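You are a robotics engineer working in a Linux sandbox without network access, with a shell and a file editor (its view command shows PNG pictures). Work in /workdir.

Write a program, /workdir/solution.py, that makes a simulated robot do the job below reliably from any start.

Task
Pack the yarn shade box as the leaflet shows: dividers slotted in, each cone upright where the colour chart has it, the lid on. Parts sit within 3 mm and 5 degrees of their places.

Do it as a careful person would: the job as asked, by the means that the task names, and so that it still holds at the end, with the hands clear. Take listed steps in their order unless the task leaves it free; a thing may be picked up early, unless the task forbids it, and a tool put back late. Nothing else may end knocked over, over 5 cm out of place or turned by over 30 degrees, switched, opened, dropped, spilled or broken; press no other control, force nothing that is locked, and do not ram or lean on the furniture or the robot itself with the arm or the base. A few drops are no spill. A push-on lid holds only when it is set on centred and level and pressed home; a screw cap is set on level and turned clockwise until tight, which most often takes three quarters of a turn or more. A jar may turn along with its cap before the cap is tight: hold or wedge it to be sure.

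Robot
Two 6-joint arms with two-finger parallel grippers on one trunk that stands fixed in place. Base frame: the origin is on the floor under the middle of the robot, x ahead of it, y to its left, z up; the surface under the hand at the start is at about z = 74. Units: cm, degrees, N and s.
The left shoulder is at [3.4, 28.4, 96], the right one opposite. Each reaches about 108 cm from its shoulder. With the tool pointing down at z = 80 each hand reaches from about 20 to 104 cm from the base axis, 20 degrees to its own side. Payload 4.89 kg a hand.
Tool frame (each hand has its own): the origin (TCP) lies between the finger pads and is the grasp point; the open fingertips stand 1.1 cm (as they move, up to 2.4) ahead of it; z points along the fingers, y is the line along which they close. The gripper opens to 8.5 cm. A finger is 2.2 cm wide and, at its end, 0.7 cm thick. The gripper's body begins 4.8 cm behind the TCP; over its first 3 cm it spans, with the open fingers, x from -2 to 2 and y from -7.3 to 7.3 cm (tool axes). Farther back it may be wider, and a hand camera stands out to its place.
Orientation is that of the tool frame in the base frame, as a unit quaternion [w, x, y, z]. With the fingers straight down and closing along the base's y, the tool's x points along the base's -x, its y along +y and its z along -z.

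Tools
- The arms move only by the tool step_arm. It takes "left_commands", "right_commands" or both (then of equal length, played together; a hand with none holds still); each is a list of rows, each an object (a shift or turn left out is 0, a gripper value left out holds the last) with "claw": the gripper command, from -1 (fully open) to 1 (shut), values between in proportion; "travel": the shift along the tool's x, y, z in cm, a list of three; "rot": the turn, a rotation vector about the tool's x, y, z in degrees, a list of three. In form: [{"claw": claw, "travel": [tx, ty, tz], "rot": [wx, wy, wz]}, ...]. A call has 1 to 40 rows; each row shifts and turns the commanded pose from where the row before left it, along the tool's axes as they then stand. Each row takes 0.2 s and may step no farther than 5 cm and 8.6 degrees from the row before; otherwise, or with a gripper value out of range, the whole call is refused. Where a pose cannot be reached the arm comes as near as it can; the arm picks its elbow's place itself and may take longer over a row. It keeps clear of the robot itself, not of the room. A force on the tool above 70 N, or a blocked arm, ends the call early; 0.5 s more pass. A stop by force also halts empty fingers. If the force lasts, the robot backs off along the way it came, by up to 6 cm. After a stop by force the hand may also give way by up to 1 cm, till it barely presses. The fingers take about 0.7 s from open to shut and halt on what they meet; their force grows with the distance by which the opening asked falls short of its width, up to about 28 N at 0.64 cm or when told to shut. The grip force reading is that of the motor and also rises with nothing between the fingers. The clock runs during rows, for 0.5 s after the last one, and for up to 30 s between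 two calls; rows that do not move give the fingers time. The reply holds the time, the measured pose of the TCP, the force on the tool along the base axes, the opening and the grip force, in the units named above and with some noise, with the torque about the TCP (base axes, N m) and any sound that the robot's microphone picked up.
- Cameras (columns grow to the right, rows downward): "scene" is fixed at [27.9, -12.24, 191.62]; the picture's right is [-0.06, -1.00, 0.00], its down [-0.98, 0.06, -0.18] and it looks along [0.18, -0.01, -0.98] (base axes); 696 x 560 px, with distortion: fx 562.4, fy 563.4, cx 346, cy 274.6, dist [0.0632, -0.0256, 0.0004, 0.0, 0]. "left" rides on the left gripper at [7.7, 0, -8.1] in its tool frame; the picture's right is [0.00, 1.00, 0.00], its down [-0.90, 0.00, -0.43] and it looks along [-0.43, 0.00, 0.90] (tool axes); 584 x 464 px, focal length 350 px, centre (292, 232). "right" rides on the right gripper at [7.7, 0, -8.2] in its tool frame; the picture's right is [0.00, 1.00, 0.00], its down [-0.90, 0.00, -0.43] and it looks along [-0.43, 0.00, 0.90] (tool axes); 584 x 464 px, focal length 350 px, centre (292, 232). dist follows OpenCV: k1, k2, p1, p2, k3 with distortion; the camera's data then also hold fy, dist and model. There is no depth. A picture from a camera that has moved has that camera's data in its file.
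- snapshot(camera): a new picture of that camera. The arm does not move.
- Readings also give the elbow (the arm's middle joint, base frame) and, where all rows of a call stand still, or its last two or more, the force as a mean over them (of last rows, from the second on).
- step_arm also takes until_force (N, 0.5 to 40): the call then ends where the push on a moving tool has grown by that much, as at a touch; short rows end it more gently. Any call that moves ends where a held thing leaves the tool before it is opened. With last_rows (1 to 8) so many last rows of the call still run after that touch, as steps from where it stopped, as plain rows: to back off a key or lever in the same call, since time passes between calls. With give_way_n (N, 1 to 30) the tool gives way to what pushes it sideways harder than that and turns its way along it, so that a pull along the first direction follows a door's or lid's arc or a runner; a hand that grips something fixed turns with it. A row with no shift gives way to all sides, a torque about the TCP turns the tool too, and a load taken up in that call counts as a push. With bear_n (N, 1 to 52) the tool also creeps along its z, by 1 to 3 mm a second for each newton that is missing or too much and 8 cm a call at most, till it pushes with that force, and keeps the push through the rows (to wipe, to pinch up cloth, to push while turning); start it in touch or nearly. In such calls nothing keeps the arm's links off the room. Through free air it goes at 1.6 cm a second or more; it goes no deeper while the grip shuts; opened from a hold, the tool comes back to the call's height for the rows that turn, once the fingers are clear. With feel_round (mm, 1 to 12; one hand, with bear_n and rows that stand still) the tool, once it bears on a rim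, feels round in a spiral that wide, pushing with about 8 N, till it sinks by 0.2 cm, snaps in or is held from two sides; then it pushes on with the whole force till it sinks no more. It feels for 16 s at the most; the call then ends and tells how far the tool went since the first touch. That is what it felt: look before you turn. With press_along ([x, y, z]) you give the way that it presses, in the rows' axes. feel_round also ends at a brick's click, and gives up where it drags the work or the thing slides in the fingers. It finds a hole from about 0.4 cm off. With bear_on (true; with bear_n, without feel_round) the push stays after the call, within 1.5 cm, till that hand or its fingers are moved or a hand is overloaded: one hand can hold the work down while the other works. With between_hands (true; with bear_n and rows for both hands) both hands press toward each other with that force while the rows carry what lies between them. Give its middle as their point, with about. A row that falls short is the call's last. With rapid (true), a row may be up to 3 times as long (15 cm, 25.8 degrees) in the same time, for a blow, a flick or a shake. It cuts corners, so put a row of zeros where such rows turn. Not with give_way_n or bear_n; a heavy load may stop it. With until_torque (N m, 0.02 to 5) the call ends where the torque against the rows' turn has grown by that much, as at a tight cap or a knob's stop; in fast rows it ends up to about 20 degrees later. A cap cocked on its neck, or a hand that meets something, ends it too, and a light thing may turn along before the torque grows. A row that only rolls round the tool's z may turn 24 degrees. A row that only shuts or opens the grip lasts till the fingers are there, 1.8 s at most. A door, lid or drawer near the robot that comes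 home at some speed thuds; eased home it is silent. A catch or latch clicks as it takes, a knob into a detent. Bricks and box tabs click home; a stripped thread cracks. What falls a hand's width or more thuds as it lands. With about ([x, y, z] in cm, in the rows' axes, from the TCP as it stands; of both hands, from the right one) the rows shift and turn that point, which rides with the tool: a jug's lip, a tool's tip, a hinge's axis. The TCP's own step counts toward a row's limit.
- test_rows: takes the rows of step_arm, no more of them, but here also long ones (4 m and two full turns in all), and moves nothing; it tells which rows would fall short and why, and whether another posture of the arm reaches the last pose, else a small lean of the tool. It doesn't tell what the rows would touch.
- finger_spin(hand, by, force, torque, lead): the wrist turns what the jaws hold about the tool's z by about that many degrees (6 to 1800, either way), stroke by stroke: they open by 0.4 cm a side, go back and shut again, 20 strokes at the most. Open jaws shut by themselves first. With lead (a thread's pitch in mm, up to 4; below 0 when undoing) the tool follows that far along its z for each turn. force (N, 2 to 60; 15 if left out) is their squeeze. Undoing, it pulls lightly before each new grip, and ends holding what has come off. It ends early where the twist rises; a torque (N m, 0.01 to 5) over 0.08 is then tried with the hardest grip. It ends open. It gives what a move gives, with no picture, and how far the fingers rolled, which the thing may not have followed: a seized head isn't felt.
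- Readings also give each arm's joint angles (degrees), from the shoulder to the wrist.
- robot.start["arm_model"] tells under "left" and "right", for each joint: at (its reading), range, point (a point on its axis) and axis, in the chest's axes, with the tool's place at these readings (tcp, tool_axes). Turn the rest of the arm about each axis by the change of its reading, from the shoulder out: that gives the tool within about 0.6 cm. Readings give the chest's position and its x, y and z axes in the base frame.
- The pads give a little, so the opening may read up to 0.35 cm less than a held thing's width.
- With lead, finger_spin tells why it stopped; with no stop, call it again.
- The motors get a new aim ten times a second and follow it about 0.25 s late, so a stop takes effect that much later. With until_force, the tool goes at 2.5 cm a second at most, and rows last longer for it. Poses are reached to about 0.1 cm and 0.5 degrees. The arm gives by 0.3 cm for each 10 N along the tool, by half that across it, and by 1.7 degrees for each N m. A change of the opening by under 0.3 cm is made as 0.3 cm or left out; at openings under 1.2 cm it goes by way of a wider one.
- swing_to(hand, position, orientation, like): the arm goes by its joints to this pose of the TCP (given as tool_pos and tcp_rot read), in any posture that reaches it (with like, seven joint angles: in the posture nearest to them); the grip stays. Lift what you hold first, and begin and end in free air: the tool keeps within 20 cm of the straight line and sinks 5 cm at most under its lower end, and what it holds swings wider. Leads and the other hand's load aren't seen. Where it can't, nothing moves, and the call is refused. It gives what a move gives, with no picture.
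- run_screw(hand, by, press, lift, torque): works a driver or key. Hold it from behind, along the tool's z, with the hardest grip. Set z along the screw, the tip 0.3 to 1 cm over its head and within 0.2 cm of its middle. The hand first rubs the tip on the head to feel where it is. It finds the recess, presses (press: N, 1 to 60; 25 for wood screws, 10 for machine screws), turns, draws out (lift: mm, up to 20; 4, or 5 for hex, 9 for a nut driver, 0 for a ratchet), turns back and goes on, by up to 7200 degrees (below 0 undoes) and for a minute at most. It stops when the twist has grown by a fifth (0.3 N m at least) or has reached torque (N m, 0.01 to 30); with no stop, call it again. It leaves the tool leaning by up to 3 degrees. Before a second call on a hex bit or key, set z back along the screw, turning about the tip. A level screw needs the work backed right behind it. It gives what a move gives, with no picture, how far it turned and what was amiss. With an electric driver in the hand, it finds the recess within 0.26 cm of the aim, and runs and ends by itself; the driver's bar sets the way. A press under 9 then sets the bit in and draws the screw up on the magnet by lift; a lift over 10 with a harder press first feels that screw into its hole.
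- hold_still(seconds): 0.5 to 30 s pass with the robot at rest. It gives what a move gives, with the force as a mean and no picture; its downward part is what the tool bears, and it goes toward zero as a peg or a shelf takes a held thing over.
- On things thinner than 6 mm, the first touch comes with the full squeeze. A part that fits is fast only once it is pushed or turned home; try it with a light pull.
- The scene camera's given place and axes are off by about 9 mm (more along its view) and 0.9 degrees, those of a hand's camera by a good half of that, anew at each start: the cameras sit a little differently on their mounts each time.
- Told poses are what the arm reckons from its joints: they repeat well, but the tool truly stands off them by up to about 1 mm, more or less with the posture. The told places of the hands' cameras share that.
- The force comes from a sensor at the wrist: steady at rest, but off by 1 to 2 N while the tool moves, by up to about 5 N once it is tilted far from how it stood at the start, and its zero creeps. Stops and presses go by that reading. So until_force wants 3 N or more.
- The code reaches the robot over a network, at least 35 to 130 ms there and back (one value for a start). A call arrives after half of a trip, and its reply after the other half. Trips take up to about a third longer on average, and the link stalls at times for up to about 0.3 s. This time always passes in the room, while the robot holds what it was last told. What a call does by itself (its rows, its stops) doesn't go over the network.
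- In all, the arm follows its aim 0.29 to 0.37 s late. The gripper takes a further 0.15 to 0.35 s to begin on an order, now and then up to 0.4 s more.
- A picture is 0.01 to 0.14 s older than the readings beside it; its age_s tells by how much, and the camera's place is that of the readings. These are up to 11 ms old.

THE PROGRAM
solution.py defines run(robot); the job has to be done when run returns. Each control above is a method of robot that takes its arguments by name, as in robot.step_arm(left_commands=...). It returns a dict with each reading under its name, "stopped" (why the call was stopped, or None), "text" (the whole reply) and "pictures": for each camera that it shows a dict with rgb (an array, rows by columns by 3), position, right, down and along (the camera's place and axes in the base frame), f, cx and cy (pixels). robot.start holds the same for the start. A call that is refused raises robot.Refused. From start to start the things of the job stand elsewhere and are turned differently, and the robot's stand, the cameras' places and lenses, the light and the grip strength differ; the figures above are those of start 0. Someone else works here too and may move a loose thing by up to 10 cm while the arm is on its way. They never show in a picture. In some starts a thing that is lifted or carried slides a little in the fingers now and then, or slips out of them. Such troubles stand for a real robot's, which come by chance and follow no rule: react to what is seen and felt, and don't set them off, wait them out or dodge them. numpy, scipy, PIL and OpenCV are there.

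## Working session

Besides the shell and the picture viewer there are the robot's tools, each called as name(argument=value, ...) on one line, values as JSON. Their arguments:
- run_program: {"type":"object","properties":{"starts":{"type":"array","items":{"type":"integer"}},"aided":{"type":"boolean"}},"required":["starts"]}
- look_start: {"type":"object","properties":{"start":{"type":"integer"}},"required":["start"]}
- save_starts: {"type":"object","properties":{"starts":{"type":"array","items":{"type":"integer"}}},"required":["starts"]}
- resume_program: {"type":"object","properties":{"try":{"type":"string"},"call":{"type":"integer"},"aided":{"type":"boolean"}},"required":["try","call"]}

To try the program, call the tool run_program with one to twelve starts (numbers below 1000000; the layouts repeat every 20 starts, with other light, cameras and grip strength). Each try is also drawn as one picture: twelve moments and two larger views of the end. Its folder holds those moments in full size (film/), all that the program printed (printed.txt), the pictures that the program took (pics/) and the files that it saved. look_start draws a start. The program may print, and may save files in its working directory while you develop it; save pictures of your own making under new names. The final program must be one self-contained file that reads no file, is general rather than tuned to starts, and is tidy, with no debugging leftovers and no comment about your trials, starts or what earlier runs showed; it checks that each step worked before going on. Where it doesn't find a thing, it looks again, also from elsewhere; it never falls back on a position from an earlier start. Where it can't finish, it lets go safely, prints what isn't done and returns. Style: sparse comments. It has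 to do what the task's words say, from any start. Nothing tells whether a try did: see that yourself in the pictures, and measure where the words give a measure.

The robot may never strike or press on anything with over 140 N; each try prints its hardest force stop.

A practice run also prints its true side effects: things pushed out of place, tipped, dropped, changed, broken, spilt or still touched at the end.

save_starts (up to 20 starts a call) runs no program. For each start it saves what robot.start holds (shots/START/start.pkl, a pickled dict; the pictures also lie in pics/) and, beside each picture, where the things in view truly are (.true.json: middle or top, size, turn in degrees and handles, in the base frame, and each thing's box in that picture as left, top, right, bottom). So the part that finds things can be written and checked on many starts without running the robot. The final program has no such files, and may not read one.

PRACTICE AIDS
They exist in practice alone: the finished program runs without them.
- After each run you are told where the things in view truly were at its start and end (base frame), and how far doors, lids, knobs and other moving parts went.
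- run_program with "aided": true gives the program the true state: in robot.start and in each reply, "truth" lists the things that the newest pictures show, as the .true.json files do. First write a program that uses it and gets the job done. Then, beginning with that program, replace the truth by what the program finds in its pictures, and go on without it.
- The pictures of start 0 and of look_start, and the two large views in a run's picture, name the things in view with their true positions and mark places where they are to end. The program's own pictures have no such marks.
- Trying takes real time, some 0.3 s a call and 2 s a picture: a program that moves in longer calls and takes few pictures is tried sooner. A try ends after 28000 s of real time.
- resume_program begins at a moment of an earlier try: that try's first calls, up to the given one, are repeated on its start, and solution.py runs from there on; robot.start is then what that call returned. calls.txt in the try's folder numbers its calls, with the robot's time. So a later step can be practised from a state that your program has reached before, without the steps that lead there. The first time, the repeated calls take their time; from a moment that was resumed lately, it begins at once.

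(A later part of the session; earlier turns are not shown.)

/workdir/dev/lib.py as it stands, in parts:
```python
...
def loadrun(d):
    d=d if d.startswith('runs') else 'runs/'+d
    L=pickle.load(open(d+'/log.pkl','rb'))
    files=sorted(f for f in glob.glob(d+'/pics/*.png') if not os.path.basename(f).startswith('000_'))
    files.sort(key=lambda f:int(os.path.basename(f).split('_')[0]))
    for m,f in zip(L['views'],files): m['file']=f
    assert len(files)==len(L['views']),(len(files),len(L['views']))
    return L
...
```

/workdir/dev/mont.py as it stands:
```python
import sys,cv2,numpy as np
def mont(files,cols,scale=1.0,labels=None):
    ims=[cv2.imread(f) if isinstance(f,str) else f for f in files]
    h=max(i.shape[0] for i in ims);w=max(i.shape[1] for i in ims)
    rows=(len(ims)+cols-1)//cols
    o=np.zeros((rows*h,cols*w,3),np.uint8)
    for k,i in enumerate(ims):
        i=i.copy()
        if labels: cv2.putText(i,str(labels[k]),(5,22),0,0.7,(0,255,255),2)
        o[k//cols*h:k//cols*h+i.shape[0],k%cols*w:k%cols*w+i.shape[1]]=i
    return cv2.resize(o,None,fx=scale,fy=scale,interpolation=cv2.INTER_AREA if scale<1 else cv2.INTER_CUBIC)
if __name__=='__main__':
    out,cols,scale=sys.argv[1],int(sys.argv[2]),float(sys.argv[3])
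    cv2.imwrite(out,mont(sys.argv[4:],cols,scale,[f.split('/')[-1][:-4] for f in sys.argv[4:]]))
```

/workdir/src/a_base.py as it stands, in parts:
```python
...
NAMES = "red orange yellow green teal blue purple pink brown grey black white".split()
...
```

run_program(starts=[8,9,10,11], aided=true)

```text
start 8: the program ran to its end; ended at 672 s after 350 calls; force stops 0; side effects: none; picture: runs/008_start8/film.png
truly, at the start (base frame, cm): shade box middle [59.8, -7.3, 76.2], turned -97.0 degrees; long divider middle [54.9, -40.2, 76.4], turned -103.0 degrees; long divider middle [57.8, -40.9, 76.4], turned -103.0 degrees; short divider middle [46.1, -38.2, 76.4], turned -103.0 degrees; short divider middle [49.1, -38.9, 76.4], turned -103.0 degrees; short divider middle [52.0, -39.5, 76.4], turned -103.0 degrees; sample cone middle [45.8, 11.4, 77.0], turned 52.0 degrees; sample cone middle [50.9, 45.2, 77.0], turned 123.0 degrees; sample cone middle [78.3, -3.5, 77.0], turned 128.0 degrees; sample cone middle [72.7, 14.0, 77.0], turned -91.0 degrees; sample cone middle [79.9, 23.2, 77.0], turned -101.0 degrees; sample cone middle [72.9, 28.6, 77.0], turned -80.0 degrees; sample cone middle [71.2, 46.4, 77.0], turned -116.0 degrees; sample cone middle [66.7, 10.4, 77.0], turned -91.0 degrees; sample cone middle [57.2, 32.5, 77.0], turned 148.0 degrees; sample cone middle [54.2, 17.6, 77.0], turned -143.0 degrees
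truly, at the end (base frame, cm): shade box middle [59.8, -7.3, 76.2], turned -97.0 degrees; long divider middle [56.1, -40.5, 76.4], turned -103.0 degrees; long divider middle [57.8, -40.9, 76.4], turned -103.0 degrees; short divider middle [60.4, -1.8, 76.6], turned -6.0 degrees; short divider middle [59.8, -7.2, 76.6], turned -7.0 degrees; short divider middle [59.4, -10.8, 74.9], turned 172.0 degrees; sample cone middle [66.6, 0.6, 77.8], turned 42.0 degrees; sample cone middle [58.4, 17.6, 77.0], turned 124.0 degrees; sample cone middle [78.0, -3.4, 77.0], turned 122.0 degrees; sample cone middle [72.6, 13.4, 77.0], turned -92.0 degrees; sample cone middle [74.1, 18.8, 75.7], turned 66.0 degrees; sample cone middle [74.1, 28.7, 77.0], turned -78.0 degrees; sample cone middle [58.9, -15.6, 77.8], turned -107.0 degrees; sample cone middle [56.6, 23.6, 77.0], turned 152.0 degrees; sample cone middle [54.4, -3.8, 77.8], turned -163.0 degrees; sample cone middle [62.1, 14.6, 77.0], turned -170.0 degrees
6 troubles False

start 9: the program ran to its end; ended at 596 s after 305 calls; force stops 0; side effects: none; picture: runs/008_start9/film.png
truly, at the start (base frame, cm): shade box middle [69.8, 2.1, 76.2], turned -97.0 degrees; long divider middle [60.8, -30.4, 76.4], turned -99.0 degrees; long divider middle [63.8, -30.8, 76.4], turned -99.0 degrees; short divider middle [51.9, -29.0, 76.4], turned -99.0 degrees; short divider middle [54.9, -29.5, 76.4], turned -99.0 degrees; short divider middle [57.8, -29.9, 76.4], turned -99.0 degrees; sample cone middle [68.6, 42.3, 77.0], turned 6.0 degrees; sample cone middle [80.2, 29.6, 77.0], turned -4.0 degrees; sample cone middle [62.7, 26.1, 77.0], turned 124.0 degrees; sample cone middle [50.6, 7.9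, 77.0], turned 161.0 degrees; sample cone middle [53.4, 46.6, 77.0], turned -94.0 degrees; sample cone middle [53.6, -12.8, 77.0], turned 145.0 degrees; sample cone middle [51.8, 39.1, 77.0], turned 136.0 degrees; sample cone middle [62.8, 35.5, 77.0], turned 159.0 degrees; sample cone middle [52.5, 17.8, 77.0], turned 134.0 degrees; sample cone middle [70.6, 21.1, 77.0], turned -137.0 degrees
truly, at the end (base frame, cm): shade box middle [69.9, 2.1, 76.2], turned -97.0 degrees; long divider middle [72.7, 1.7, 76.6], turned -97.0 degrees; long divider middle [67.1, 2.4, 76.6], turned -97.0 degrees; short divider middle [70.5, 7.7, 76.6], turned 173.0 degrees; short divider middle [69.9, 2.1, 76.6], turned 173.0 degrees; short divider middle [69.3, -3.6, 76.6], turned 173.0 degrees; sample cone middle [69.8, 5.5, 78.1], turned 110.0 degrees; sample cone middle [74.7, -7.1, 77.8], turned 163.0 degrees; sample cone middle [75.4, -2.3, 77.8], turned -51.0 degrees; sample cone middle [69.5, -0.8, 77.8], turned 101.0 degrees; sample cone middle [68.9, -6.4, 77.8], turned 130.0 degrees; sample cone middle [63.9, -0.2, 77.8], turned -156.0 degrees; sample cone middle [63.2, -5.7, 77.8], turned 152.0 degrees; box lid middle [78.0, -26.0, 78.5], turned -90.0 degrees; strip rack middle [58.2, -30.0, 74.8], turned -98.0 degrees; leaflet middle [100.0, -24.3, 87.3], turned -93.0 degrees
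0 troubles False

start 10: the program ran to its end; ended at 598 s after 321 calls; force stops 0; side effects: none; picture: runs/008_start10/film.png
truly, at the start (base frame, cm): shade box middle [65.7, -5.2, 76.2], turned 8.0 degrees; long divider middle [57.8, -31.0, 76.4], turned -92.0 degrees; long divider middle [60.8, -31.1, 76.4], turned -92.0 degrees; short divider middle [48.8, -30.6, 76.4], turned -92.0 degrees; short divider middle [51.8, -30.7, 76.4], turned -92.0 degrees; short divider middle [54.8, -30.9, 76.4], turned -92.0 degrees; sample cone middle [69.2, 20.6, 77.0], turned 147.0 degrees; sample cone middle [60.3, 26.6, 77.0], turned 123.0 degrees; sample cone middle [58.0, 10.6, 77.0], turned -13.0 degrees; sample cone middle [52.5, 36.0, 77.0], turned 49.0 degrees; sample cone middle [63.9, 52.1, 77.0], turned -78.0 degrees; sample cone middle [73.2, 33.8, 77.0], turned -85.0 degrees; sample cone middle [48.8, 26.6, 77.0], turned 114.0 degrees; sample cone middle [72.7, 40.9, 77.0], turned 123.0 degrees; sample cone middle [49.9, 45.5, 77.0], turned 33.0 degrees; sample cone middle [82.6, 16.8, 77.0], turned 30.0 degrees
truly, at the end (base frame, cm): shade box middle [65.7, -5.1, 76.2], turned 8.0 degrees; long divider middle [65.2, -2.2, 76.6], turned -172.0 degrees; long divider middle [66.0, -7.9, 76.6], turned -172.0 degrees; short divider middle [60.0, -5.9, 76.6], turned -82.0 degrees; short divider middle [65.6, -5.1, 76.6], turned -82.0 degrees; short divider middle [71.3, -4.3, 76.6], turned -82.0 degrees; sample cone middle [56.5, -0.6, 77.8], turned 154.0 degrees; sample cone middle [60.5, 25.4, 77.0], turned 119.0 degrees; sample cone middle [67.7, 1.0, 77.8], turned -22.0 degrees; sample cone middle [73.3, 1.7, 77.8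], turned 12.0 degrees; sample cone middle [57.1, -6.3, 77.8], turned -129.0 degrees; sample cone middle [62.9, -5.4, 77.8], turned -117.0 degrees; sample cone middle [53.7, 19.4, 77.0], turned 127.0 degrees; sample cone middle [78.0, 11.3, 75.7], turned 55.0 degrees; sample cone middle [56.5, 12.9, 77.0], turned -71.0 degrees; sample cone middle [63.6, -11.3, 77.8], turned 10.0 degrees
0 troubles False

start 11: the program ran to its end; ended at 626 s after 327 calls; force stops 0; side effects: none; picture: runs/008_start11/film.png
truly, at the start (base frame, cm): shade box middle [64.9, -11.0, 76.2], turned 109.0 degrees; long divider middle [61.7, -42.5, 76.4], turned -79.0 degrees; long divider middle [64.6, -42.0, 76.4], turned -79.0 degrees; short divider middle [52.8, -44.2, 76.4], turned -79.0 degrees; short divider middle [55.8, -43.7, 76.4], turned -79.0 degrees; short divider middle [58.7, -43.1, 76.4], turned -79.0 degrees; sample cone middle [86.6, 8.4, 77.0], turned -72.0 degrees; sample cone middle [59.0, 31.6, 77.0], turned 145.0 degrees; sample cone middle [81.4, 18.4, 77.0], turned -122.0 degrees; sample cone middle [52.5, 8.8, 77.0], turned 42.0 degrees; sample cone middle [75.4, 33.1, 77.0], turned -76.0 degrees; sample cone middle [62.2, 24.0, 77.0], turned 166.0 degrees; sample cone middle [68.8, 25.8, 77.0], turned 95.0 degrees; sample cone middle [51.6, 22.6, 77.0], turned -165.0 degrees; sample cone middle [71.3, 43.4, 77.0], turned -130.0 degrees; sample cone middle [67.6, 15.7, 77.0], turned 4.0 degrees
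truly, at the end (base frame, cm): shade box middle [65.1, -10.9, 76.2], turned 108.0 degrees; long divider middle [62.4, -11.9, 76.6], turned -72.0 degrees; long divider middle [67.8, -10.0, 76.6], turned -72.0 degrees; short divider middle [66.9, -16.3, 76.6], turned 19.0 degrees; short divider middle [65.1, -11.0, 76.6], turned 20.0 degrees; short divider middle [63.3, -5.5, 76.6], turned 19.0 degrees; sample cone middle [62.6, -20.8, 77.8], turned -90.0 degrees; sample cone middle [59.2, -9.1, 77.8], turned -150.0 degrees; sample cone middle [49.4, -18.6, 75.7], turned -124.0 degrees; sample cone middle [57.0, -4.0, 77.8], turned 19.0 degrees; sample cone middle [74.4, 1.9, 75.7], turned -71.0 degrees; sample cone middle [62.3, 22.5, 77.0], turned 161.0 degrees; sample cone middle [64.2, -8.3, 77.8], turned 66.0 degrees; sample cone middle [51.9, 22.5, 77.0], turned -165.0 degrees; sample cone middle [72.1, -12.1, 77.8], turned -104.0 degrees; sample cone middle [81.2, -3.5, 75.7], turned -22.0 degrees
0 troubles False
```

```bash
cd /workdir; cut -c1-190 runs/008_start8/log.txt | head -50; grep -c HUNT runs/008_start*/log.txt
```

```text
left calibrated [ 0.357 -0.164 -0.31   0.669 -0.447 -0.011] [59.81 -7.25 73.93] 83.43 0.99 -1.0
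right calibrated [-0.268 -0.445 -0.292  0.582 -0.502  0.256] [59.82 -7.28 74.  ] -96.67 0.99 1.0
cards [(23.2, array([ 57.85, -40.94,  78.2 ]), 76.68), (23.2, array([ 54.92, -40.26,  78.2 ]), 76.69), (16.6, array([ 52.01, -39.55,  78.2 ]), 76.67), (16.6, array([ 49.09, -38.81,  78.2 ]),
card [ 54.906 -40.238  78.2  ] -103.35 near [-0.     0.003  0.   ] 0.01 0.96
   !! 71.4 right ['stopped in row 5 (right hand): the held thing left the tool; the commanded pose is now the measured one'] [ 54.85 -40.14  86.77] 0.0
TROUBLE the divider was dropped 71.4
cards [(16.6, array([ 51.99, -39.52,  78.2 ]), 76.78), (16.6, array([ 49.06, -38.88,  78.2 ]), 76.76), (16.6, array([ 46.16, -38.13,  78.2 ]), 76.76)]
cards [(16.6, array([ 52.  , -39.52,  78.2 ]), 76.72), (16.6, array([ 49.08, -38.84,  78.2 ]), 76.71), (16.6, array([ 46.15, -38.17,  78.2 ]), 76.72), (23.2, array([ 58.24, -40.98,  78.2 ]),
card [ 58.23  -41.013  78.2  ] -103.24 near [ 0.    -0.008  0.   ] -0.03 0.87
TROUBLE the fingers met something 97.5
cards [(23.2, array([ 58.24, -41.04,  78.2 ]), 76.76), (16.6, array([ 52.  , -39.63,  78.2 ]), 76.76), (16.6, array([ 49.07, -38.94,  78.2 ]), 76.74), (16.6, array([ 46.17, -38.2 ,  78.2 ]),
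card [ 58.262 -41.005  78.2  ] -103.24 near [-0.    -0.019  0.   ] -0.01 0.85
TROUBLE the fingers met something 117.3
cards [(23.2, array([ 58.22, -41.  ,  78.2 ]), 76.77), (16.6, array([ 51.99, -39.54,  78.2 ]), 76.76), (16.6, array([ 49.05, -38.91,  78.2 ]), 76.75), (16.6, array([ 46.15, -38.14,  78.2 ]),
card [ 58.227 -41.024  78.2  ] -103.25 near [0.   0.01 0.  ] -0.01 0.89
TROUBLE the fingers met something 137.3
cards [(23.2, array([ 58.25, -41.  ,  78.2 ]), 76.76), (16.6, array([ 52.02, -39.53,  78.2 ]), 76.75), (16.6, array([ 49.08, -38.91,  78.2 ]), 76.73), (16.6, array([ 46.19, -38.15,  78.2 ]),
card [ 58.24  -41.031  78.2  ] -103.26 near [ 0.    -0.016  0.   ] -0.0 0.86
TROUBLE the fingers met something 157.5
cards [(23.2, array([ 58.25, -41.  ,  78.2 ]), 76.76), (16.6, array([ 52.  , -39.59,  78.2 ]), 76.76), (16.6, array([ 49.08, -38.89,  78.2 ]), 76.74), (16.6, array([ 46.17, -38.18,  78.2 ]),
card [ 58.259 -41.024  78.2  ] -103.25 near [ 0.    -0.039  0.   ] -0.04 0.93
TROUBLE the fingers met something 177.5
card [ 46.209 -38.205  78.2  ] -103.27 near [-0.   -0.02  0.  ] -0.02 1.0
held [ 0.    -0.002 -0.   ] -0.12 0.97 -0.11254837360848917
  box [-0.024  0.003  0.019] 0.01 1.0 [1 1]
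   hover None [ 0.    0.01 -4.01] [0.15 0.03 0.14] [0. 0. 0.] [0. 0. 0.] 210.2
   probe None [-0.01  0.01 -3.36] [-0.42  0.18  0.14] [ 0.8  0.5 -1. ] [ 0.08 -0.13 -0.02] 211.5
   wiggle None [ 0.03  0.11 -3.36] [-0.42  0.18  0.14] [ 0.7 -0.1 -1. ] [-0.   -0.09 -0.01] 212.8
   wiggle None [-0.06 -0.11 -3.35] [-0.42  0.18  0.14] [ 0.7 -0.1 -1. ] [ 0.08 -0.11 -0.01] 214.1
   wiggle None [-0.03  0.25 -3.38] [-0.42  0.18  0.14] [ 0.8 -0.4 -0.9] [-0.02 -0.1  -0.01] 215.4
   wiggle None [ 0.06 -0.13 -3.33] [-0.42  0.18  0.14] [ 0.5 -0.  -1.2] [ 0.02 -0.01  0.02] 216.7
   wiggle None [ 0.03  0.32 -3.33] [-0.42  0.18  0.14] [ 0.6  0.1 -0.5] [ 0.06 -0.13  0.02] 218.0
   wiggle None [ 0.03 -0.29 -3.31] [-0.42  0.18  0.14] [ 1.5  0.7 -0.7] [ 0.17 -0.2  -0.02] 219.3
   wiggle None [-0.01 -0.   -3.32] [-0.42  0.18  0.14] [ 0.5  0.6 -0.6] [ 0.14 -0.02 -0.02] 220.7
   probe None [ 0.02 -0.04 -3.1 ] [-0.42  0.18  0.14] [ 0.2  0.5 -0.8] [ 0.08 -0.02 -0.02] 222.0
   down stopped in row 9 (right hand): the force on the tool changed by as much as was asked; the commanded pose now lies on the row's line, as far along as the tool got [-0.    0.09  0.01] 
card [ 49.093 -38.889  78.2  ] -103.32 near [ 0.    -0.027  0.   ] 0.01 1.0
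held [ 0.    -0.096 -0.   ] -0.05 0.97 -0.11193357621559034
  box [0.037 0.032 0.005] -0.02 0.97 [2 1]
   hover None [-0.04  0.03 -4.02] [-0.22 -0.12  0.16] [0. 0. 0.] [0. 0. 0.] 261.4
   probe None [-0.01  0.02 -3.33] [-0.22 -0.12  0.16] [0.1 0.7 0.2] [ 0.05 -0.04 -0.01] 262.7
   probe None [ 0.    0.01 -3.05] [-0.22 -0.12  0.16] [-0.2  0.3 -0. ] [-0.04 -0.04  0.  ] 264.1
   down stopped in row 8 (right hand): the force on the tool changed by as much as was asked; the commanded pose now lies on the row's line, as far along as the tool got [ 0.01  0.04 -0.31] 
card [ 51.89  -39.517  78.2  ] 76.53 near [0.    0.076 0.   ] 0.06 1.0
held [-0.     0.082  0.   ] -0.01 0.97 -0.09866391130229846
  box [-0.016 -0.011 -0.003] 0.01 0.99 [1 1]
   hover None [-0.01 -0.03 -3.98] [-0.25 -0.15  0.02] [0. 0. 0.] [0. 0. 0.] 303.4
   probe None [-0.03 -0.01 -3.38] [ 0.45  0.04 -0.09] [-0.6  0.7 -1. ] [0.07 0.1  0.01] 304.7
   wiggle None [ 0.    0.11 -3.37] [ 0.45  0.04 -0.09] [-0.2  0.8 -0.3] [0.11 0.04 0.  ] 306.0
   probe None [ 0.02  0.07 -3.07] [ 0.45  0.04 -0.09] [ 0.1  0.5 -0.9] [ 0.03 -0.04 -0.01] 307.3
runs/008_start10/log.txt:7
runs/008_start11/log.txt:8
runs/008_start8/log.txt:8
runs/008_start9/log.txt:7
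```

View /workdir/runs/008_start8/film.png

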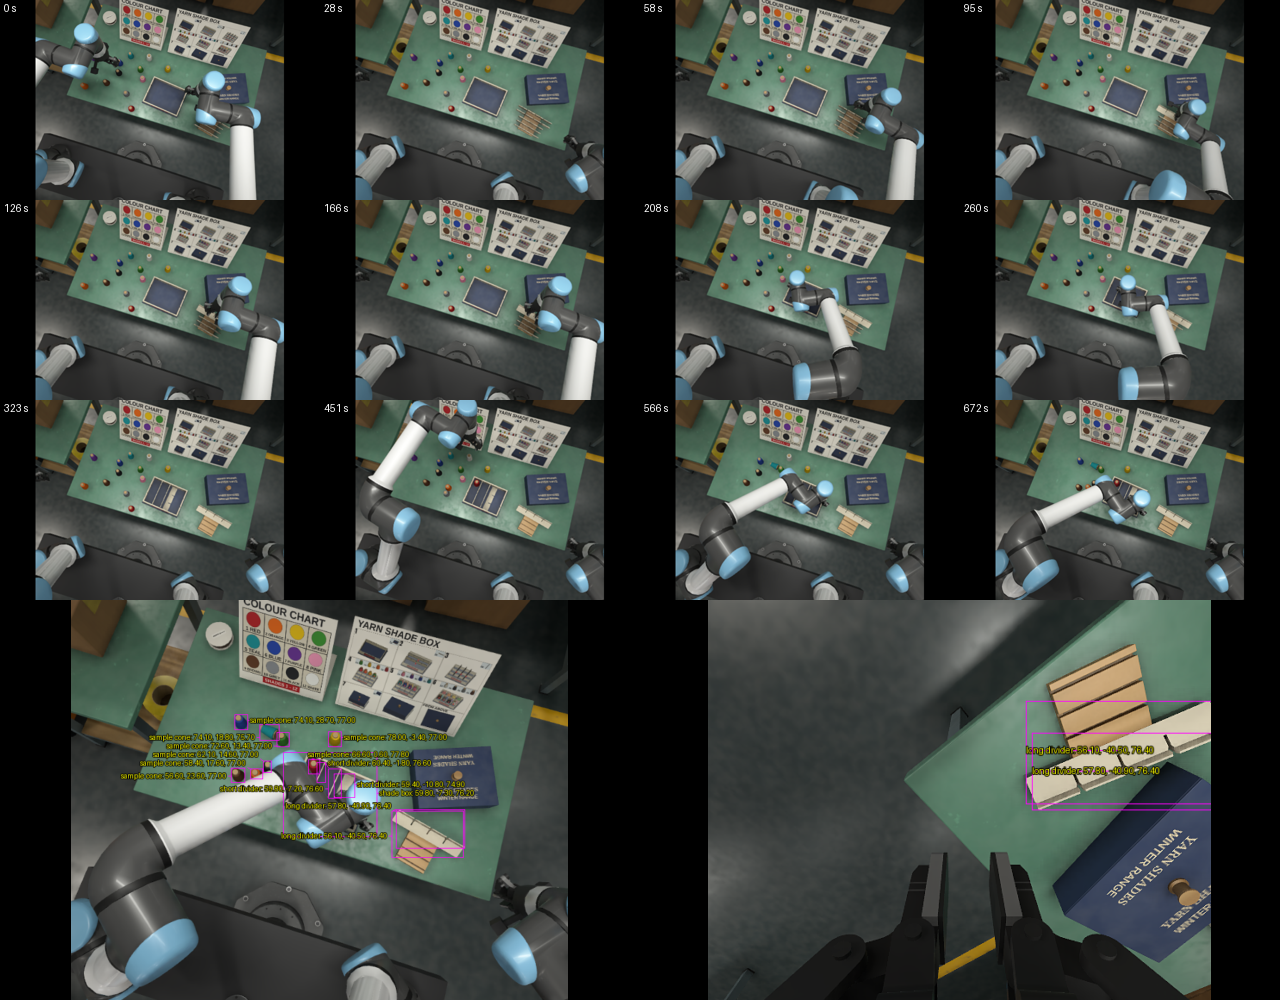

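```bash
cd /workdir; cat > dev/hunts.py <<'E'
from lib import *
import re
def hunts(run):
    out=[]
    for l in open(f'runs/{run}/log.txt'):
        if l.startswith('HUNT'):
            out.append((l.split()[1],l.split()[2],l.strip(),int(l.split()[-1])))
    return out
if __name__=='__main__':
    files=[];lab=[]
    for run in sys.argv[3:]:
        L=loadrun(run)
        for k,n,l,i in hunts(run):
            print(run,l)
            j=i+1
            files.append(L['views'][j]['file']);lab.append(f'{run[-2:]} {j} {NAMES[int(n)] if k=="cone" else n}')
    cv2.imwrite('dev/a.png',mont(files,int(sys.argv[1]),float(sys.argv[2]),lab))
E
python3 dev/hunts.py 5 0.55 008_start9 008_start10 008_start11 | cut -c1-130; grep -n '!!' runs/008_start{9,10,11}/log.txt | cut -c1-220
```

```text
008_start9 HUNT cone 0 packed [] [74.897 16.527 76.977] 43
008_start9 HUNT cone 1 packed [] [78.303 18.391 76.977] 47
008_start9 HUNT cone 2 packed [] [73.906  1.413 76.977] 51
008_start9 HUNT cone 4 packed [3] [57.019 39.215 76.977] 59
008_start9 HUNT cone 5 packed [3] [70.218  4.846 76.977] 63
008_start9 HUNT cone 8 packed [3, 6, 7] [63.084 12.244 76.977] 75
008_start9 HUNT cone 9 packed [3, 6, 7] [69.263 17.81  76.977] 79
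008_start10 HUNT cone 0 packed [] [56.467 -0.668 77.007] 37
008_start10 HUNT cone 1 packed [] [60.62  22.652 77.007] 41
008_start10 HUNT cone 6 packed [2, 3, 4, 5] [54.845 16.987 77.007] 64
008_start10 HUNT cone 7 packed [2, 3, 4, 5] [73.78   7.699 77.007] 73
008_start10 HUNT cone 8 packed [2, 3, 4, 5] [54.618 12.207 77.007] 77
008_start10 HUNT cone 10 packed [2, 3, 4, 5, 9] [51.531 13.648 77.007] 85
008_start10 HUNT cone 11 packed [2, 3, 4, 5, 9] [73.237  6.455 77.007] 89
008_start11 HUNT cone 1 packed [0] [ 60.42  -12.28   77.001] 43
008_start11 HUNT cone 3 packed [0, 2] [56.744 -4.096 77.001] 51
008_start11 HUNT cone 4 packed [0, 2] [70.006 -3.594 77.001] 55
008_start11 HUNT cone 5 packed [0, 2] [62.565 20.145 77.001] 59
008_start11 HUNT cone 7 packed [0, 2, 6] [51.979 21.554 77.001] 67
008_start11 HUNT cone 8 packed [0, 2, 6] [ 73.115 -16.465  77.001] 76
008_start11 HUNT cone 10 packed [0, 2, 6, 9] [72.132 -5.598 77.001] 84
008_start11 HUNT cone 11 packed [0, 2, 6, 9] [62.342  8.4   77.001] 88
runs/008_start9/log.txt:79:   !! 413.8 left ['heard: thud'] [70.85 10.58 88.7 ] 6.08
runs/008_start10/log.txt:138:   !! 558.7 left ['heard: thud'] [ 69.23 -10.41  88.8 ] 6.0
runs/008_start11/log.txt:106:   !! 495.7 left ['heard: thud'] [62.32 -2.88 88.73] 6.01
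```

View /workdir/dev/a.png

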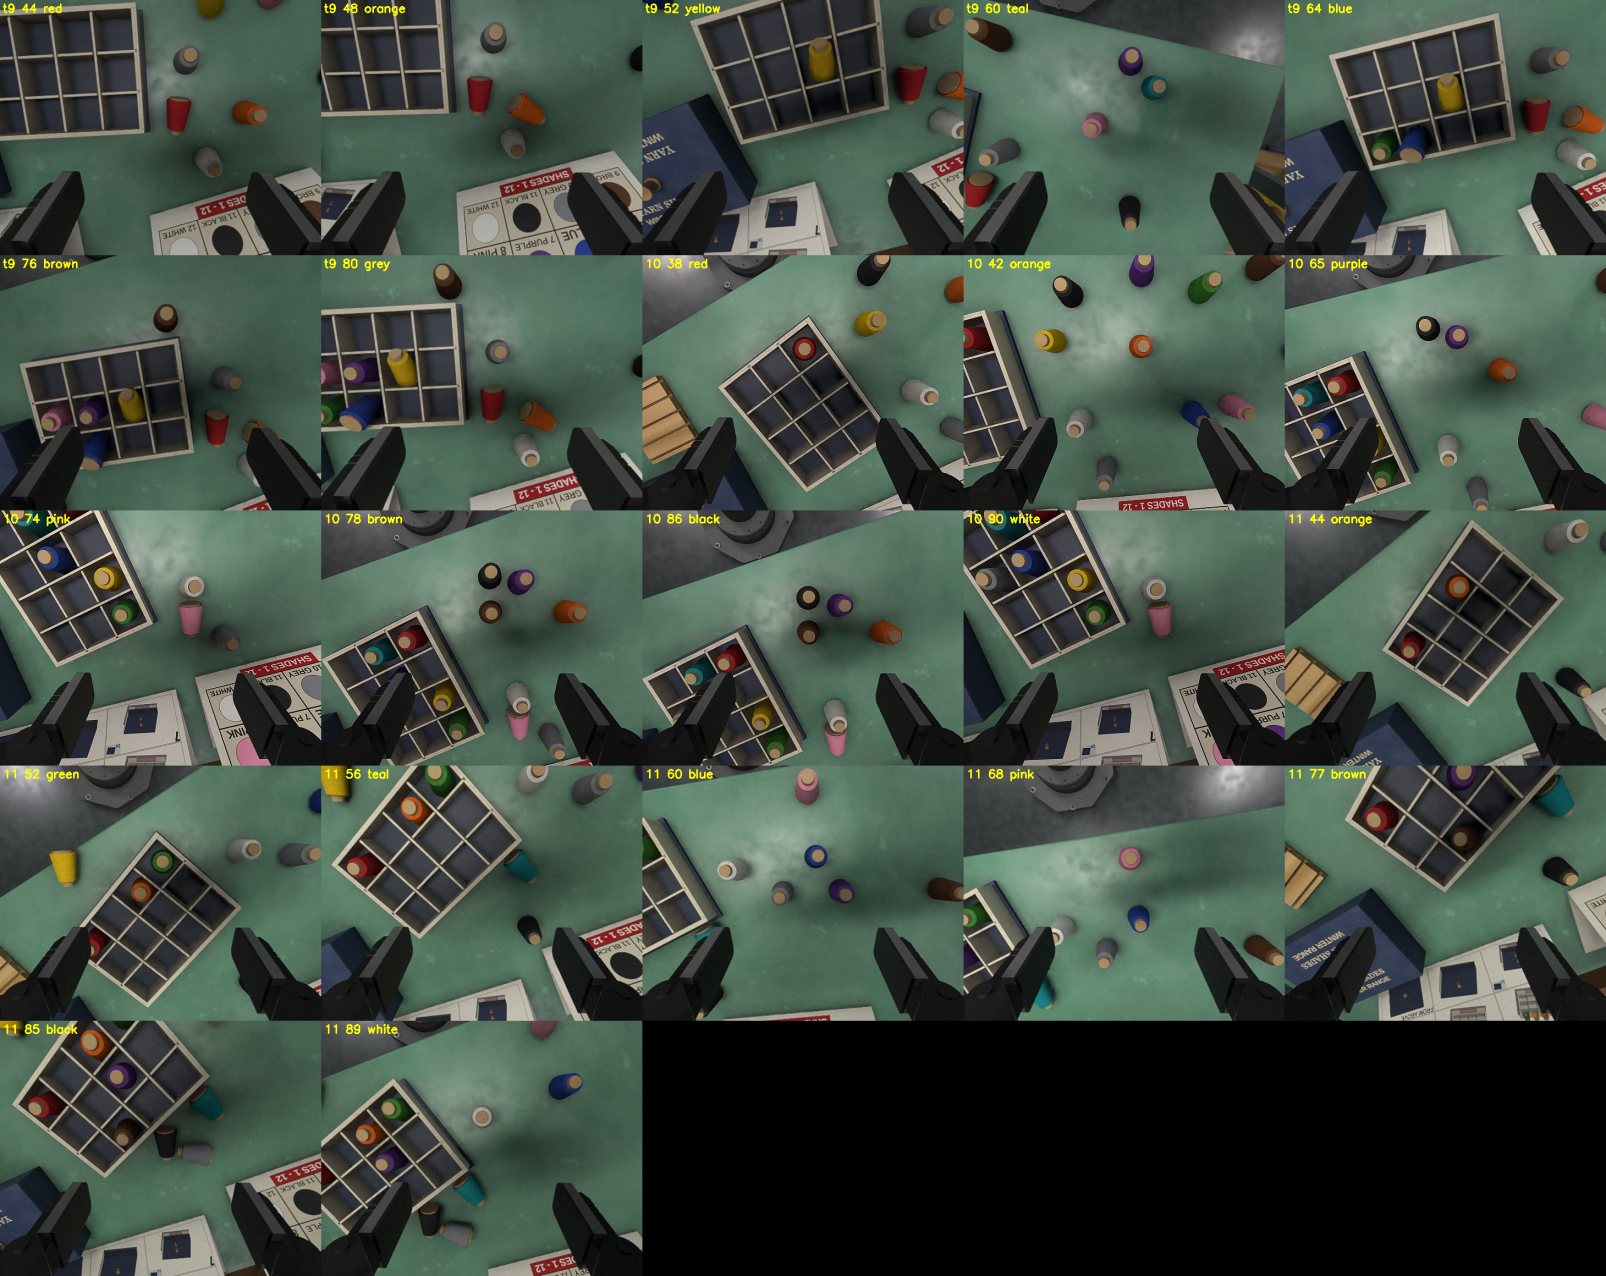

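```bash
cd /workdir; cat src/[a-z]_*.py dev/collect_tail.py > solution.py; echo "MODE = lambda rng: int(rng.choice([0, 0, 1, 2, 2, 3]))" >> solution.py; python3 -c "import ast;ast.parse(open('solution.py').read())"
```

```text
(no output)
```

run_program(starts=[12,13,14,15,16,17,18,19], aided=true)

```text
start 12: the program ran to its end; ended at 229 s after 108 calls; force stops 0; side effects: none; picture: runs/009_start12/film.png
truly, at the start (base frame, cm): shade box middle [63.1, -12.2, 76.2], turned -167.0 degrees; long divider middle [54.7, -43.1, 76.4], turned -84.0 degrees; long divider middle [57.7, -42.8, 76.4], turned -84.0 degrees; short divider middle [45.7, -44.0, 76.4], turned -84.0 degrees; short divider middle [48.7, -43.7, 76.4], turned -84.0 degrees; short divider middle [51.7, -43.4, 76.4], turned -84.0 degrees; sample cone middle [67.6, 9.2, 77.0], turned 40.0 degrees; sample cone middle [48.6, 38.0, 77.0], turned -54.0 degrees; sample cone middle [47.1, 15.6, 77.0], turned 8.0 degrees; sample cone middle [58.2, 28.7, 77.0], turned -166.0 degrees; sample cone middle [75.5, 34.9, 77.0], turned 55.0 degrees; sample cone middle [55.4, 13.1, 77.0], turned -54.0 degrees; sample cone middle [79.7, 8.1, 77.0], turned -58.0 degrees; sample cone middle [55.0, 5.2, 77.0], turned 139.0 degrees; sample cone middle [73.0, 26.7, 77.0], turned -36.0 degrees; sample cone middle [64.8, 36.5, 77.0], turned -37.0 degrees
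truly, at the end (base frame, cm): shade box middle [63.1, -12.2, 76.2], turned -167.0 degrees; long divider middle [63.0, -14.5, 76.8], turned 9.0 degrees; long divider middle [60.7, -37.2, 74.1], turned -74.0 degrees; short divider middle [61.7, -18.2, 77.9], turned 51.0 degrees; short divider middle [61.0, -12.9, 77.4], turned 100.0 degrees; short divider middle [51.6, -43.4, 76.4], turned -84.0 degrees; sample cone middle [67.6, 9.2, 77.0], turned 40.0 degrees; sample cone middle [48.6, 38.0, 77.0], turned -54.0 degrees; sample cone middle [47.1, 15.6, 77.0], turned 8.0 degrees; sample cone middle [58.2, 28.7, 77.0], turned -166.0 degrees; sample cone middle [75.5, 34.9, 77.0], turned 55.0 degrees; sample cone middle [55.4, 13.1, 77.0], turned -54.0 degrees; sample cone middle [79.7, 8.1, 77.0], turned -58.0 degrees; sample cone middle [55.0, 5.2, 77.0], turned 139.0 degrees; sample cone middle [73.0, 26.7, 77.0], turned -36.0 degrees; sample cone middle [64.8, 36.5, 77.0], turned -37.0 degrees
0 troubles False

start 13: the program ran to its end; ended at 216 s after 99 calls; force stops 0; side effects: none; picture: runs/009_start13/film.png
truly, at the start (base frame, cm): shade box middle [59.4, -4.3, 76.2], turned 1.0 degrees; long divider middle [46.3, -34.6, 76.4], turned -102.0 degrees; long divider middle [49.2, -35.2, 76.4], turned -102.0 degrees; short divider middle [37.5, -32.7, 76.4], turned -102.0 degrees; short divider middle [40.4, -33.3, 76.4], turned -102.0 degrees; short divider middle [43.4, -33.9, 76.4], turned -102.0 degrees; sample cone middle [58.2, 44.7, 77.0], turned -99.0 degrees; sample cone middle [39.3, 31.4, 77.0], turned -79.0 degrees; sample cone middle [40.9, 10.5, 77.0], turned 177.0 degrees; sample cone middle [58.1, 26.3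, 77.0], turned 52.0 degrees; sample cone middle [68.8, 45.3, 77.0], turned 95.0 degrees; sample cone middle [38.6, -7.2, 77.0], turned 130.0 degrees; sample cone middle [47.1, 42.2, 77.0], turned 171.0 degrees; sample cone middle [40.9, 21.1, 77.0], turned -52.0 degrees; sample cone middle [46.3, 52.8, 77.0], turned 128.0 degrees; sample cone middle [57.6, 13.7, 77.0], turned -102.0 degrees
truly, at the end (base frame, cm): shade box middle [59.4, -4.3, 76.2], turned 1.0 degrees; long divider middle [54.4, -18.2, 74.1], turned -171.0 degrees; long divider middle [50.2, -24.6, 76.9], turned -127.0 degrees; short divider middle [35.2, -32.2, 75.0], turned -102.0 degrees; short divider middle [58.8, -5.0, 78.4], turned -90.0 degrees; short divider middle [43.1, -33.9, 76.4], turned -102.0 degrees; sample cone middle [58.2, 44.7, 77.0], turned -99.0 degrees; sample cone middle [39.3, 31.4, 77.0], turned -79.0 degrees; sample cone middle [40.9, 10.5, 77.0], turned 177.0 degrees; sample cone middle [58.1, 26.3, 77.0], turned 52.0 degrees; sample cone middle [68.8, 45.3, 77.0], turned 95.0 degrees; sample cone middle [38.6, -7.2, 77.0], turned 130.0 degrees; sample cone middle [47.1, 42.2, 77.0], turned 171.0 degrees; sample cone middle [40.9, 21.1, 77.0], turned -52.0 degrees; sample cone middle [46.3, 52.8, 77.0], turned 128.0 degrees; sample cone middle [57.6, 13.7, 77.0], turned -102.0 degrees
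1 troubles False

start 14: the program ran to its end; ended at 239 s after 118 calls; force stops 0; side effects: none; picture: runs/009_start14/film.png
truly, at the start (base frame, cm): shade box middle [54.8, 0.3, 76.2], turned 176.0 degrees; long divider middle [50.6, -30.9, 76.4], turned -87.0 degrees; long divider middle [53.6, -30.8, 76.4], turned -87.0 degrees; short divider middle [41.6, -31.5, 76.4], turned -87.0 degrees; short divider middle [44.6, -31.3, 76.4], turned -87.0 degrees; short divider middle [47.6, -31.1, 76.4], turned -87.0 degrees; sample cone middle [50.5, 30.4, 77.0], turned -17.0 degrees; sample cone middle [47.7, 18.4, 77.0], turned 44.0 degrees; sample cone middle [76.5, 40.2, 77.0], turned -155.0 degrees; sample cone middle [61.3, 48.9, 77.0], turned -105.0 degrees; sample cone middle [68.7, 26.8, 77.0], turned 52.0 degrees; sample cone middle [58.0, 15.8, 77.0], turned -21.0 degrees; sample cone middle [68.4, 45.8, 77.0], turned -10.0 degrees; sample cone middle [77.0, 8.9, 77.0], turned -72.0 degrees; sample cone middle [41.6, 41.9, 77.0], turned 15.0 degrees; sample cone middle [63.2, 34.7, 77.0], turned -91.0 degrees
truly, at the end (base frame, cm): shade box middle [54.8, 0.2, 76.2], turned 176.0 degrees; long divider middle [54.6, -2.6, 76.6], turned -4.0 degrees; long divider middle [55.1, 3.0, 76.6], turned -4.0 degrees; short divider middle [57.9, -4.4, 80.2], turned 62.0 degrees; short divider middle [45.3, -27.6, 76.4], turned -87.0 degrees; short divider middle [47.3, -31.1, 76.4], turned -87.0 degrees; sample cone middle [50.5, 30.4, 77.0], turned -17.0 degrees; sample cone middle [47.7, 18.4, 77.0], turned 44.0 degrees; sample cone middle [76.5, 40.2, 77.0], turned -155.0 degrees; sample cone middle [61.3, 48.9, 77.0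], turned -105.0 degrees; sample cone middle [68.7, 26.8, 77.0], turned 52.0 degrees; sample cone middle [58.0, 15.8, 77.0], turned -21.0 degrees; sample cone middle [68.4, 45.8, 77.0], turned -10.0 degrees; sample cone middle [77.0, 8.9, 77.0], turned -72.0 degrees; sample cone middle [41.6, 41.9, 77.0], turned 15.0 degrees; sample cone middle [63.2, 34.7, 77.0], turned -91.0 degrees
1 troubles False

start 15: the program ran to its end; ended at 247 s after 116 calls; force stops 0; side effects: none; picture: runs/009_start15/film.png
truly, at the start (base frame, cm): shade box middle [60.1, -9.1, 76.2], turned -91.0 degrees; long divider middle [63.2, -37.5, 76.4], turned -96.0 degrees; long divider middle [66.2, -37.8, 76.4], turned -96.0 degrees; short divider middle [54.2, -36.5, 76.4], turned -96.0 degrees; short divider middle [57.2, -36.8, 76.4], turned -96.0 degrees; short divider middle [60.2, -37.1, 76.4], turned -96.0 degrees; sample cone middle [81.0, 12.5, 77.0], turned -1.0 degrees; sample cone middle [71.0, 22.6, 77.0], turned 117.0 degrees; sample cone middle [62.8, 37.6, 77.0], turned -156.0 degrees; sample cone middle [62.6, 21.5, 77.0], turned -19.0 degrees; sample cone middle [82.8, 20.6, 77.0], turned -173.0 degrees; sample cone middle [62.8, 10.4, 77.0], turned -151.0 degrees; sample cone middle [59.9, 29.4, 77.0], turned -121.0 degrees; sample cone middle [78.6, -1.1, 77.0], turned 9.0 degrees; sample cone middle [54.2, 40.0, 77.0], turned -69.0 degrees; sample cone middle [79.3, 28.5, 77.0], turned -169.0 degrees
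truly, at the end (base frame, cm): shade box middle [60.2, -9.1, 76.2], turned -91.0 degrees; long divider middle [63.1, -9.1, 76.6], turned 89.0 degrees; long divider middle [56.6, -12.0, 78.5], turned 64.0 degrees; short divider middle [57.9, -22.2, 78.0], turned -77.0 degrees; short divider middle [60.0, -24.8, 77.2], turned -46.0 degrees; short divider middle [58.1, -32.9, 76.4], turned -71.0 degrees; sample cone middle [81.0, 12.5, 77.0], turned -1.0 degrees; sample cone middle [71.0, 22.6, 77.0], turned 117.0 degrees; sample cone middle [62.8, 37.6, 77.0], turned -156.0 degrees; sample cone middle [62.6, 21.5, 77.0], turned -19.0 degrees; sample cone middle [82.8, 20.6, 77.0], turned -173.0 degrees; sample cone middle [62.8, 10.4, 77.0], turned -151.0 degrees; sample cone middle [59.9, 29.4, 77.0], turned -121.0 degrees; sample cone middle [78.6, -1.1, 77.0], turned 9.0 degrees; sample cone middle [54.2, 40.0, 77.0], turned -69.0 degrees; sample cone middle [79.3, 28.5, 77.0], turned -169.0 degrees
0 troubles False

start 16: the program ran to its end; ended at 241 s after 116 calls; force stops 0; side effects: none; picture: runs/009_start16/film.png
truly, at the start (base frame, cm): shade box middle [62.5, 6.1, 76.2], turned -88.0 degrees; long divider middle [55.3, -25.1, 76.4], turned -99.0 degrees; long divider middle [58.3, -25.6, 76.4], turned -99.0 degrees; short divider middle [46.4, -23.7, 76.4], turned -99.0 degrees; short divider middle [49.4, -24.2, 76.4], turned -99.0 degrees; short divider middle [52.4, -24.6, 76.4], turned -99.0 degrees; sample cone middle [68.1, 43.7, 77.0], turned 174.0 degrees; sample cone middle [76.9, 23.0, 77.0], turned -105.0 degrees; sample cone middle [61.5, 53.3, 77.0], turned -160.0 degrees; sample cone middle [55.4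, 44.2, 77.0], turned -165.0 degrees; sample cone middle [76.4, 34.5, 77.0], turned 21.0 degrees; sample cone middle [56.4, 24.1, 77.0], turned 137.0 degrees; sample cone middle [66.0, 34.3, 77.0], turned 16.0 degrees; sample cone middle [47.2, 41.7, 77.0], turned -16.0 degrees; sample cone middle [47.9, 10.3, 77.0], turned -163.0 degrees; sample cone middle [51.9, 31.9, 77.0], turned 28.0 degrees
truly, at the end (base frame, cm): shade box middle [62.5, 6.1, 76.2], turned -88.0 degrees; long divider middle [66.2, 4.9, 76.9], turned -88.0 degrees; long divider middle [61.6, -6.6, 78.7], turned -94.0 degrees; short divider middle [57.0, -3.0, 78.5], turned -146.0 degrees; short divider middle [60.3, 4.6, 78.0], turned -167.0 degrees; short divider middle [55.8, -15.8, 75.2], turned -107.0 degrees; sample cone middle [68.1, 43.7, 77.0], turned 174.0 degrees; sample cone middle [76.9, 23.0, 77.0], turned -105.0 degrees; sample cone middle [61.5, 53.3, 77.0], turned -160.0 degrees; sample cone middle [55.4, 44.2, 77.0], turned -165.0 degrees; sample cone middle [76.4, 34.5, 77.0], turned 21.0 degrees; sample cone middle [56.4, 24.1, 77.0], turned 137.0 degrees; sample cone middle [66.0, 34.3, 77.0], turned 16.0 degrees; sample cone middle [47.2, 41.7, 77.0], turned -16.0 degrees; sample cone middle [47.9, 10.3, 77.0], turned -163.0 degrees; sample cone middle [51.9, 31.9, 77.0], turned 28.0 degrees
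0 troubles False

start 17: the program ran to its end; ended at 231 s after 108 calls; force stops 0; side effects: none; picture: runs/009_start17/film.png
truly, at the start (base frame, cm): shade box middle [64.8, 1.3, 76.2], turned 1.0 degrees; long divider middle [44.8, -26.2, 76.4], turned -89.0 degrees; long divider middle [47.8, -26.2, 76.4], turned -89.0 degrees; short divider middle [35.8, -26.3, 76.4], turned -89.0 degrees; short divider middle [38.8, -26.2, 76.4], turned -89.0 degrees; short divider middle [41.8, -26.2, 76.4], turned -89.0 degrees; sample cone middle [74.4, 25.6, 77.0], turned -152.0 degrees; sample cone middle [47.3, 34.4, 77.0], turned -105.0 degrees; sample cone middle [59.1, 34.0, 77.0], turned 56.0 degrees; sample cone middle [43.4, -7.8, 77.0], turned -108.0 degrees; sample cone middle [60.7, 26.7, 77.0], turned -132.0 degrees; sample cone middle [36.5, 22.4, 77.0], turned -62.0 degrees; sample cone middle [40.1, 10.3, 77.0], turned 32.0 degrees; sample cone middle [48.0, 15.7, 77.0], turned -113.0 degrees; sample cone middle [37.6, 51.1, 77.0], turned -15.0 degrees; sample cone middle [67.2, 17.0, 77.0], turned 160.0 degrees
truly, at the end (base frame, cm): shade box middle [64.8, 1.3, 76.2], turned 1.0 degrees; long divider middle [51.6, -22.7, 74.1], turned -95.0 degrees; long divider middle [61.7, -3.5, 77.1], turned -167.0 degrees; short divider middle [60.8, 0.7, 76.9], turned -86.0 degrees; short divider middle [52.0, -13.6, 74.7], turned -80.0 degrees; short divider middle [71.7, 0.5, 76.8], turned -89.0 degrees; sample cone middle [74.4, 25.6, 77.0], turned -152.0 degrees; sample cone middle [47.3, 34.4, 77.0], turned -105.0 degrees; sample cone middle [59.1, 34.0, 77.0], turned 56.0 degrees; sample cone middle [43.4, -7.8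, 77.0], turned -108.0 degrees; sample cone middle [60.7, 26.7, 77.0], turned -132.0 degrees; sample cone middle [36.5, 22.4, 77.0], turned -62.0 degrees; sample cone middle [40.1, 10.3, 77.0], turned 32.0 degrees; sample cone middle [48.0, 15.7, 77.0], turned -113.0 degrees; sample cone middle [37.6, 51.1, 77.0], turned -15.0 degrees; sample cone middle [67.2, 17.0, 77.0], turned 160.0 degrees
0 troubles False

start 18: the program ran to its end; ended at 269 s after 131 calls; force stops 0; side effects: none; picture: runs/009_start18/film.png
truly, at the start (base frame, cm): shade box middle [60.9, -11.5, 76.2], turned -3.0 degrees; long divider middle [56.8, -37.1, 76.4], turned -90.0 degrees; long divider middle [59.8, -37.1, 76.4], turned -90.0 degrees; short divider middle [47.8, -37.0, 76.4], turned -90.0 degrees; short divider middle [50.8, -37.1, 76.4], turned -90.0 degrees; short divider middle [53.8, -37.1, 76.4], turned -90.0 degrees; sample cone middle [78.3, 30.0, 77.0], turned -3.0 degrees; sample cone middle [56.9, 37.0, 77.0], turned -85.0 degrees; sample cone middle [68.9, 10.3, 77.0], turned 91.0 degrees; sample cone middle [77.9, -6.8, 77.0], turned 1.0 degrees; sample cone middle [74.3, 2.7, 77.0], turned -94.0 degrees; sample cone middle [47.3, 10.3, 77.0], turned -113.0 degrees; sample cone middle [85.3, 37.7, 77.0], turned -66.0 degrees; sample cone middle [58.8, 24.1, 77.0], turned 117.0 degrees; sample cone middle [78.5, 11.5, 77.0], turned 139.0 degrees; sample cone middle [49.8, 33.7, 77.0], turned 149.0 degrees
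truly, at the end (base frame, cm): shade box middle [60.9, -11.5, 76.2], turned -3.0 degrees; long divider middle [61.1, -8.6, 76.6], turned -3.0 degrees; long divider middle [60.8, -14.3, 76.6], turned -3.0 degrees; short divider middle [49.1, -33.2, 75.7], turned -93.0 degrees; short divider middle [57.9, -23.7, 74.1], turned -6.0 degrees; short divider middle [61.8, -25.3, 74.4], turned 6.0 degrees; sample cone middle [78.3, 30.0, 77.0], turned -3.0 degrees; sample cone middle [56.9, 37.0, 77.0], turned -85.0 degrees; sample cone middle [68.9, 10.3, 77.0], turned 91.0 degrees; sample cone middle [77.9, -6.8, 77.0], turned 1.0 degrees; sample cone middle [74.3, 2.7, 77.0], turned -94.0 degrees; sample cone middle [47.3, 10.3, 77.0], turned -113.0 degrees; sample cone middle [85.3, 37.7, 77.0], turned -66.0 degrees; sample cone middle [58.8, 24.1, 77.0], turned 117.0 degrees; sample cone middle [78.5, 11.5, 77.0], turned 139.0 degrees; sample cone middle [49.8, 33.7, 77.0], turned 149.0 degrees
0 troubles False

start 19: the program ran to its end; ended at 199 s after 94 calls; force stops 0; side effects: none; picture: runs/009_start19/film.png
truly, at the start (base frame, cm): shade box middle [61.0, -1.5, 76.2], turned -88.0 degrees; long divider middle [49.5, -30.0, 76.4], turned -92.0 degrees; long divider middle [52.5, -30.1, 76.4], turned -92.0 degrees; short divider middle [40.5, -29.8, 76.4], turned -92.0 degrees; short divider middle [43.5, -29.9, 76.4], turned -92.0 degrees; short divider middle [46.5, -30.0, 76.4], turned -92.0 degrees; sample cone middle [44.0, 49.6, 77.0], turned -70.0 degrees; sample cone middle [42.6, 40.5, 77.0], turned -83.0 degrees; sample cone middle [64.5, 27.7, 77.0], turned -44.0 degrees; sample cone middle [45.6, -10.5, 77.0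], turned -115.0 degrees; sample cone middle [51.5, 16.6, 77.0], turned -69.0 degrees; sample cone middle [63.1, 17.4, 77.0], turned 43.0 degrees; sample cone middle [77.0, 11.0, 77.0], turned -90.0 degrees; sample cone middle [64.4, 43.9, 77.0], turned -133.0 degrees; sample cone middle [48.2, 30.4, 77.0], turned 109.0 degrees; sample cone middle [75.0, 20.2, 77.0], turned 150.0 degrees
truly, at the end (base frame, cm): shade box middle [61.0, -1.5, 76.2], turned -88.0 degrees; long divider middle [50.0, -25.8, 75.7], turned -95.0 degrees; long divider middle [57.1, -7.6, 78.9], turned 53.0 degrees; short divider middle [45.7, -21.6, 76.3], turned -90.0 degrees; short divider middle [44.0, -29.9, 76.4], turned -90.0 degrees; short divider middle [47.2, -29.9, 76.4], turned -90.0 degrees; sample cone middle [44.0, 49.6, 77.0], turned -70.0 degrees; sample cone middle [42.6, 40.5, 77.0], turned -83.0 degrees; sample cone middle [64.5, 27.7, 77.0], turned -44.0 degrees; sample cone middle [45.6, -10.5, 77.0], turned -115.0 degrees; sample cone middle [51.5, 16.6, 77.0], turned -69.0 degrees; sample cone middle [63.1, 17.4, 77.0], turned 43.0 degrees; sample cone middle [77.0, 11.0, 77.0], turned -90.0 degrees; sample cone middle [64.4, 43.9, 77.0], turned -133.0 degrees; sample cone middle [48.2, 30.4, 77.0], turned 109.0 degrees; sample cone middle [75.0, 20.2, 77.0], turned 150.0 degrees
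2 troubles False
```

```bash
cd /workdir; python3 dev/hunts.py 6 0.5 009_start{12,13,14,15,16,17,18,19} | cut -c1-100 | wc -l; grep -n '!!' runs/009_start*/log.txt | cut -c1-200
```

```text
31
runs/009_start12/log.txt:13:   !! 216.7 right ['stopped in row 5 (right hand): the held thing left the tool; the commanded pose is now the measured one'] [ 51.6  -43.24  86.94] 0.0
runs/009_start17/log.txt:11:   !! 179.2 right ['heard: thud'] [64.81  1.31 86.93] 1.98
```

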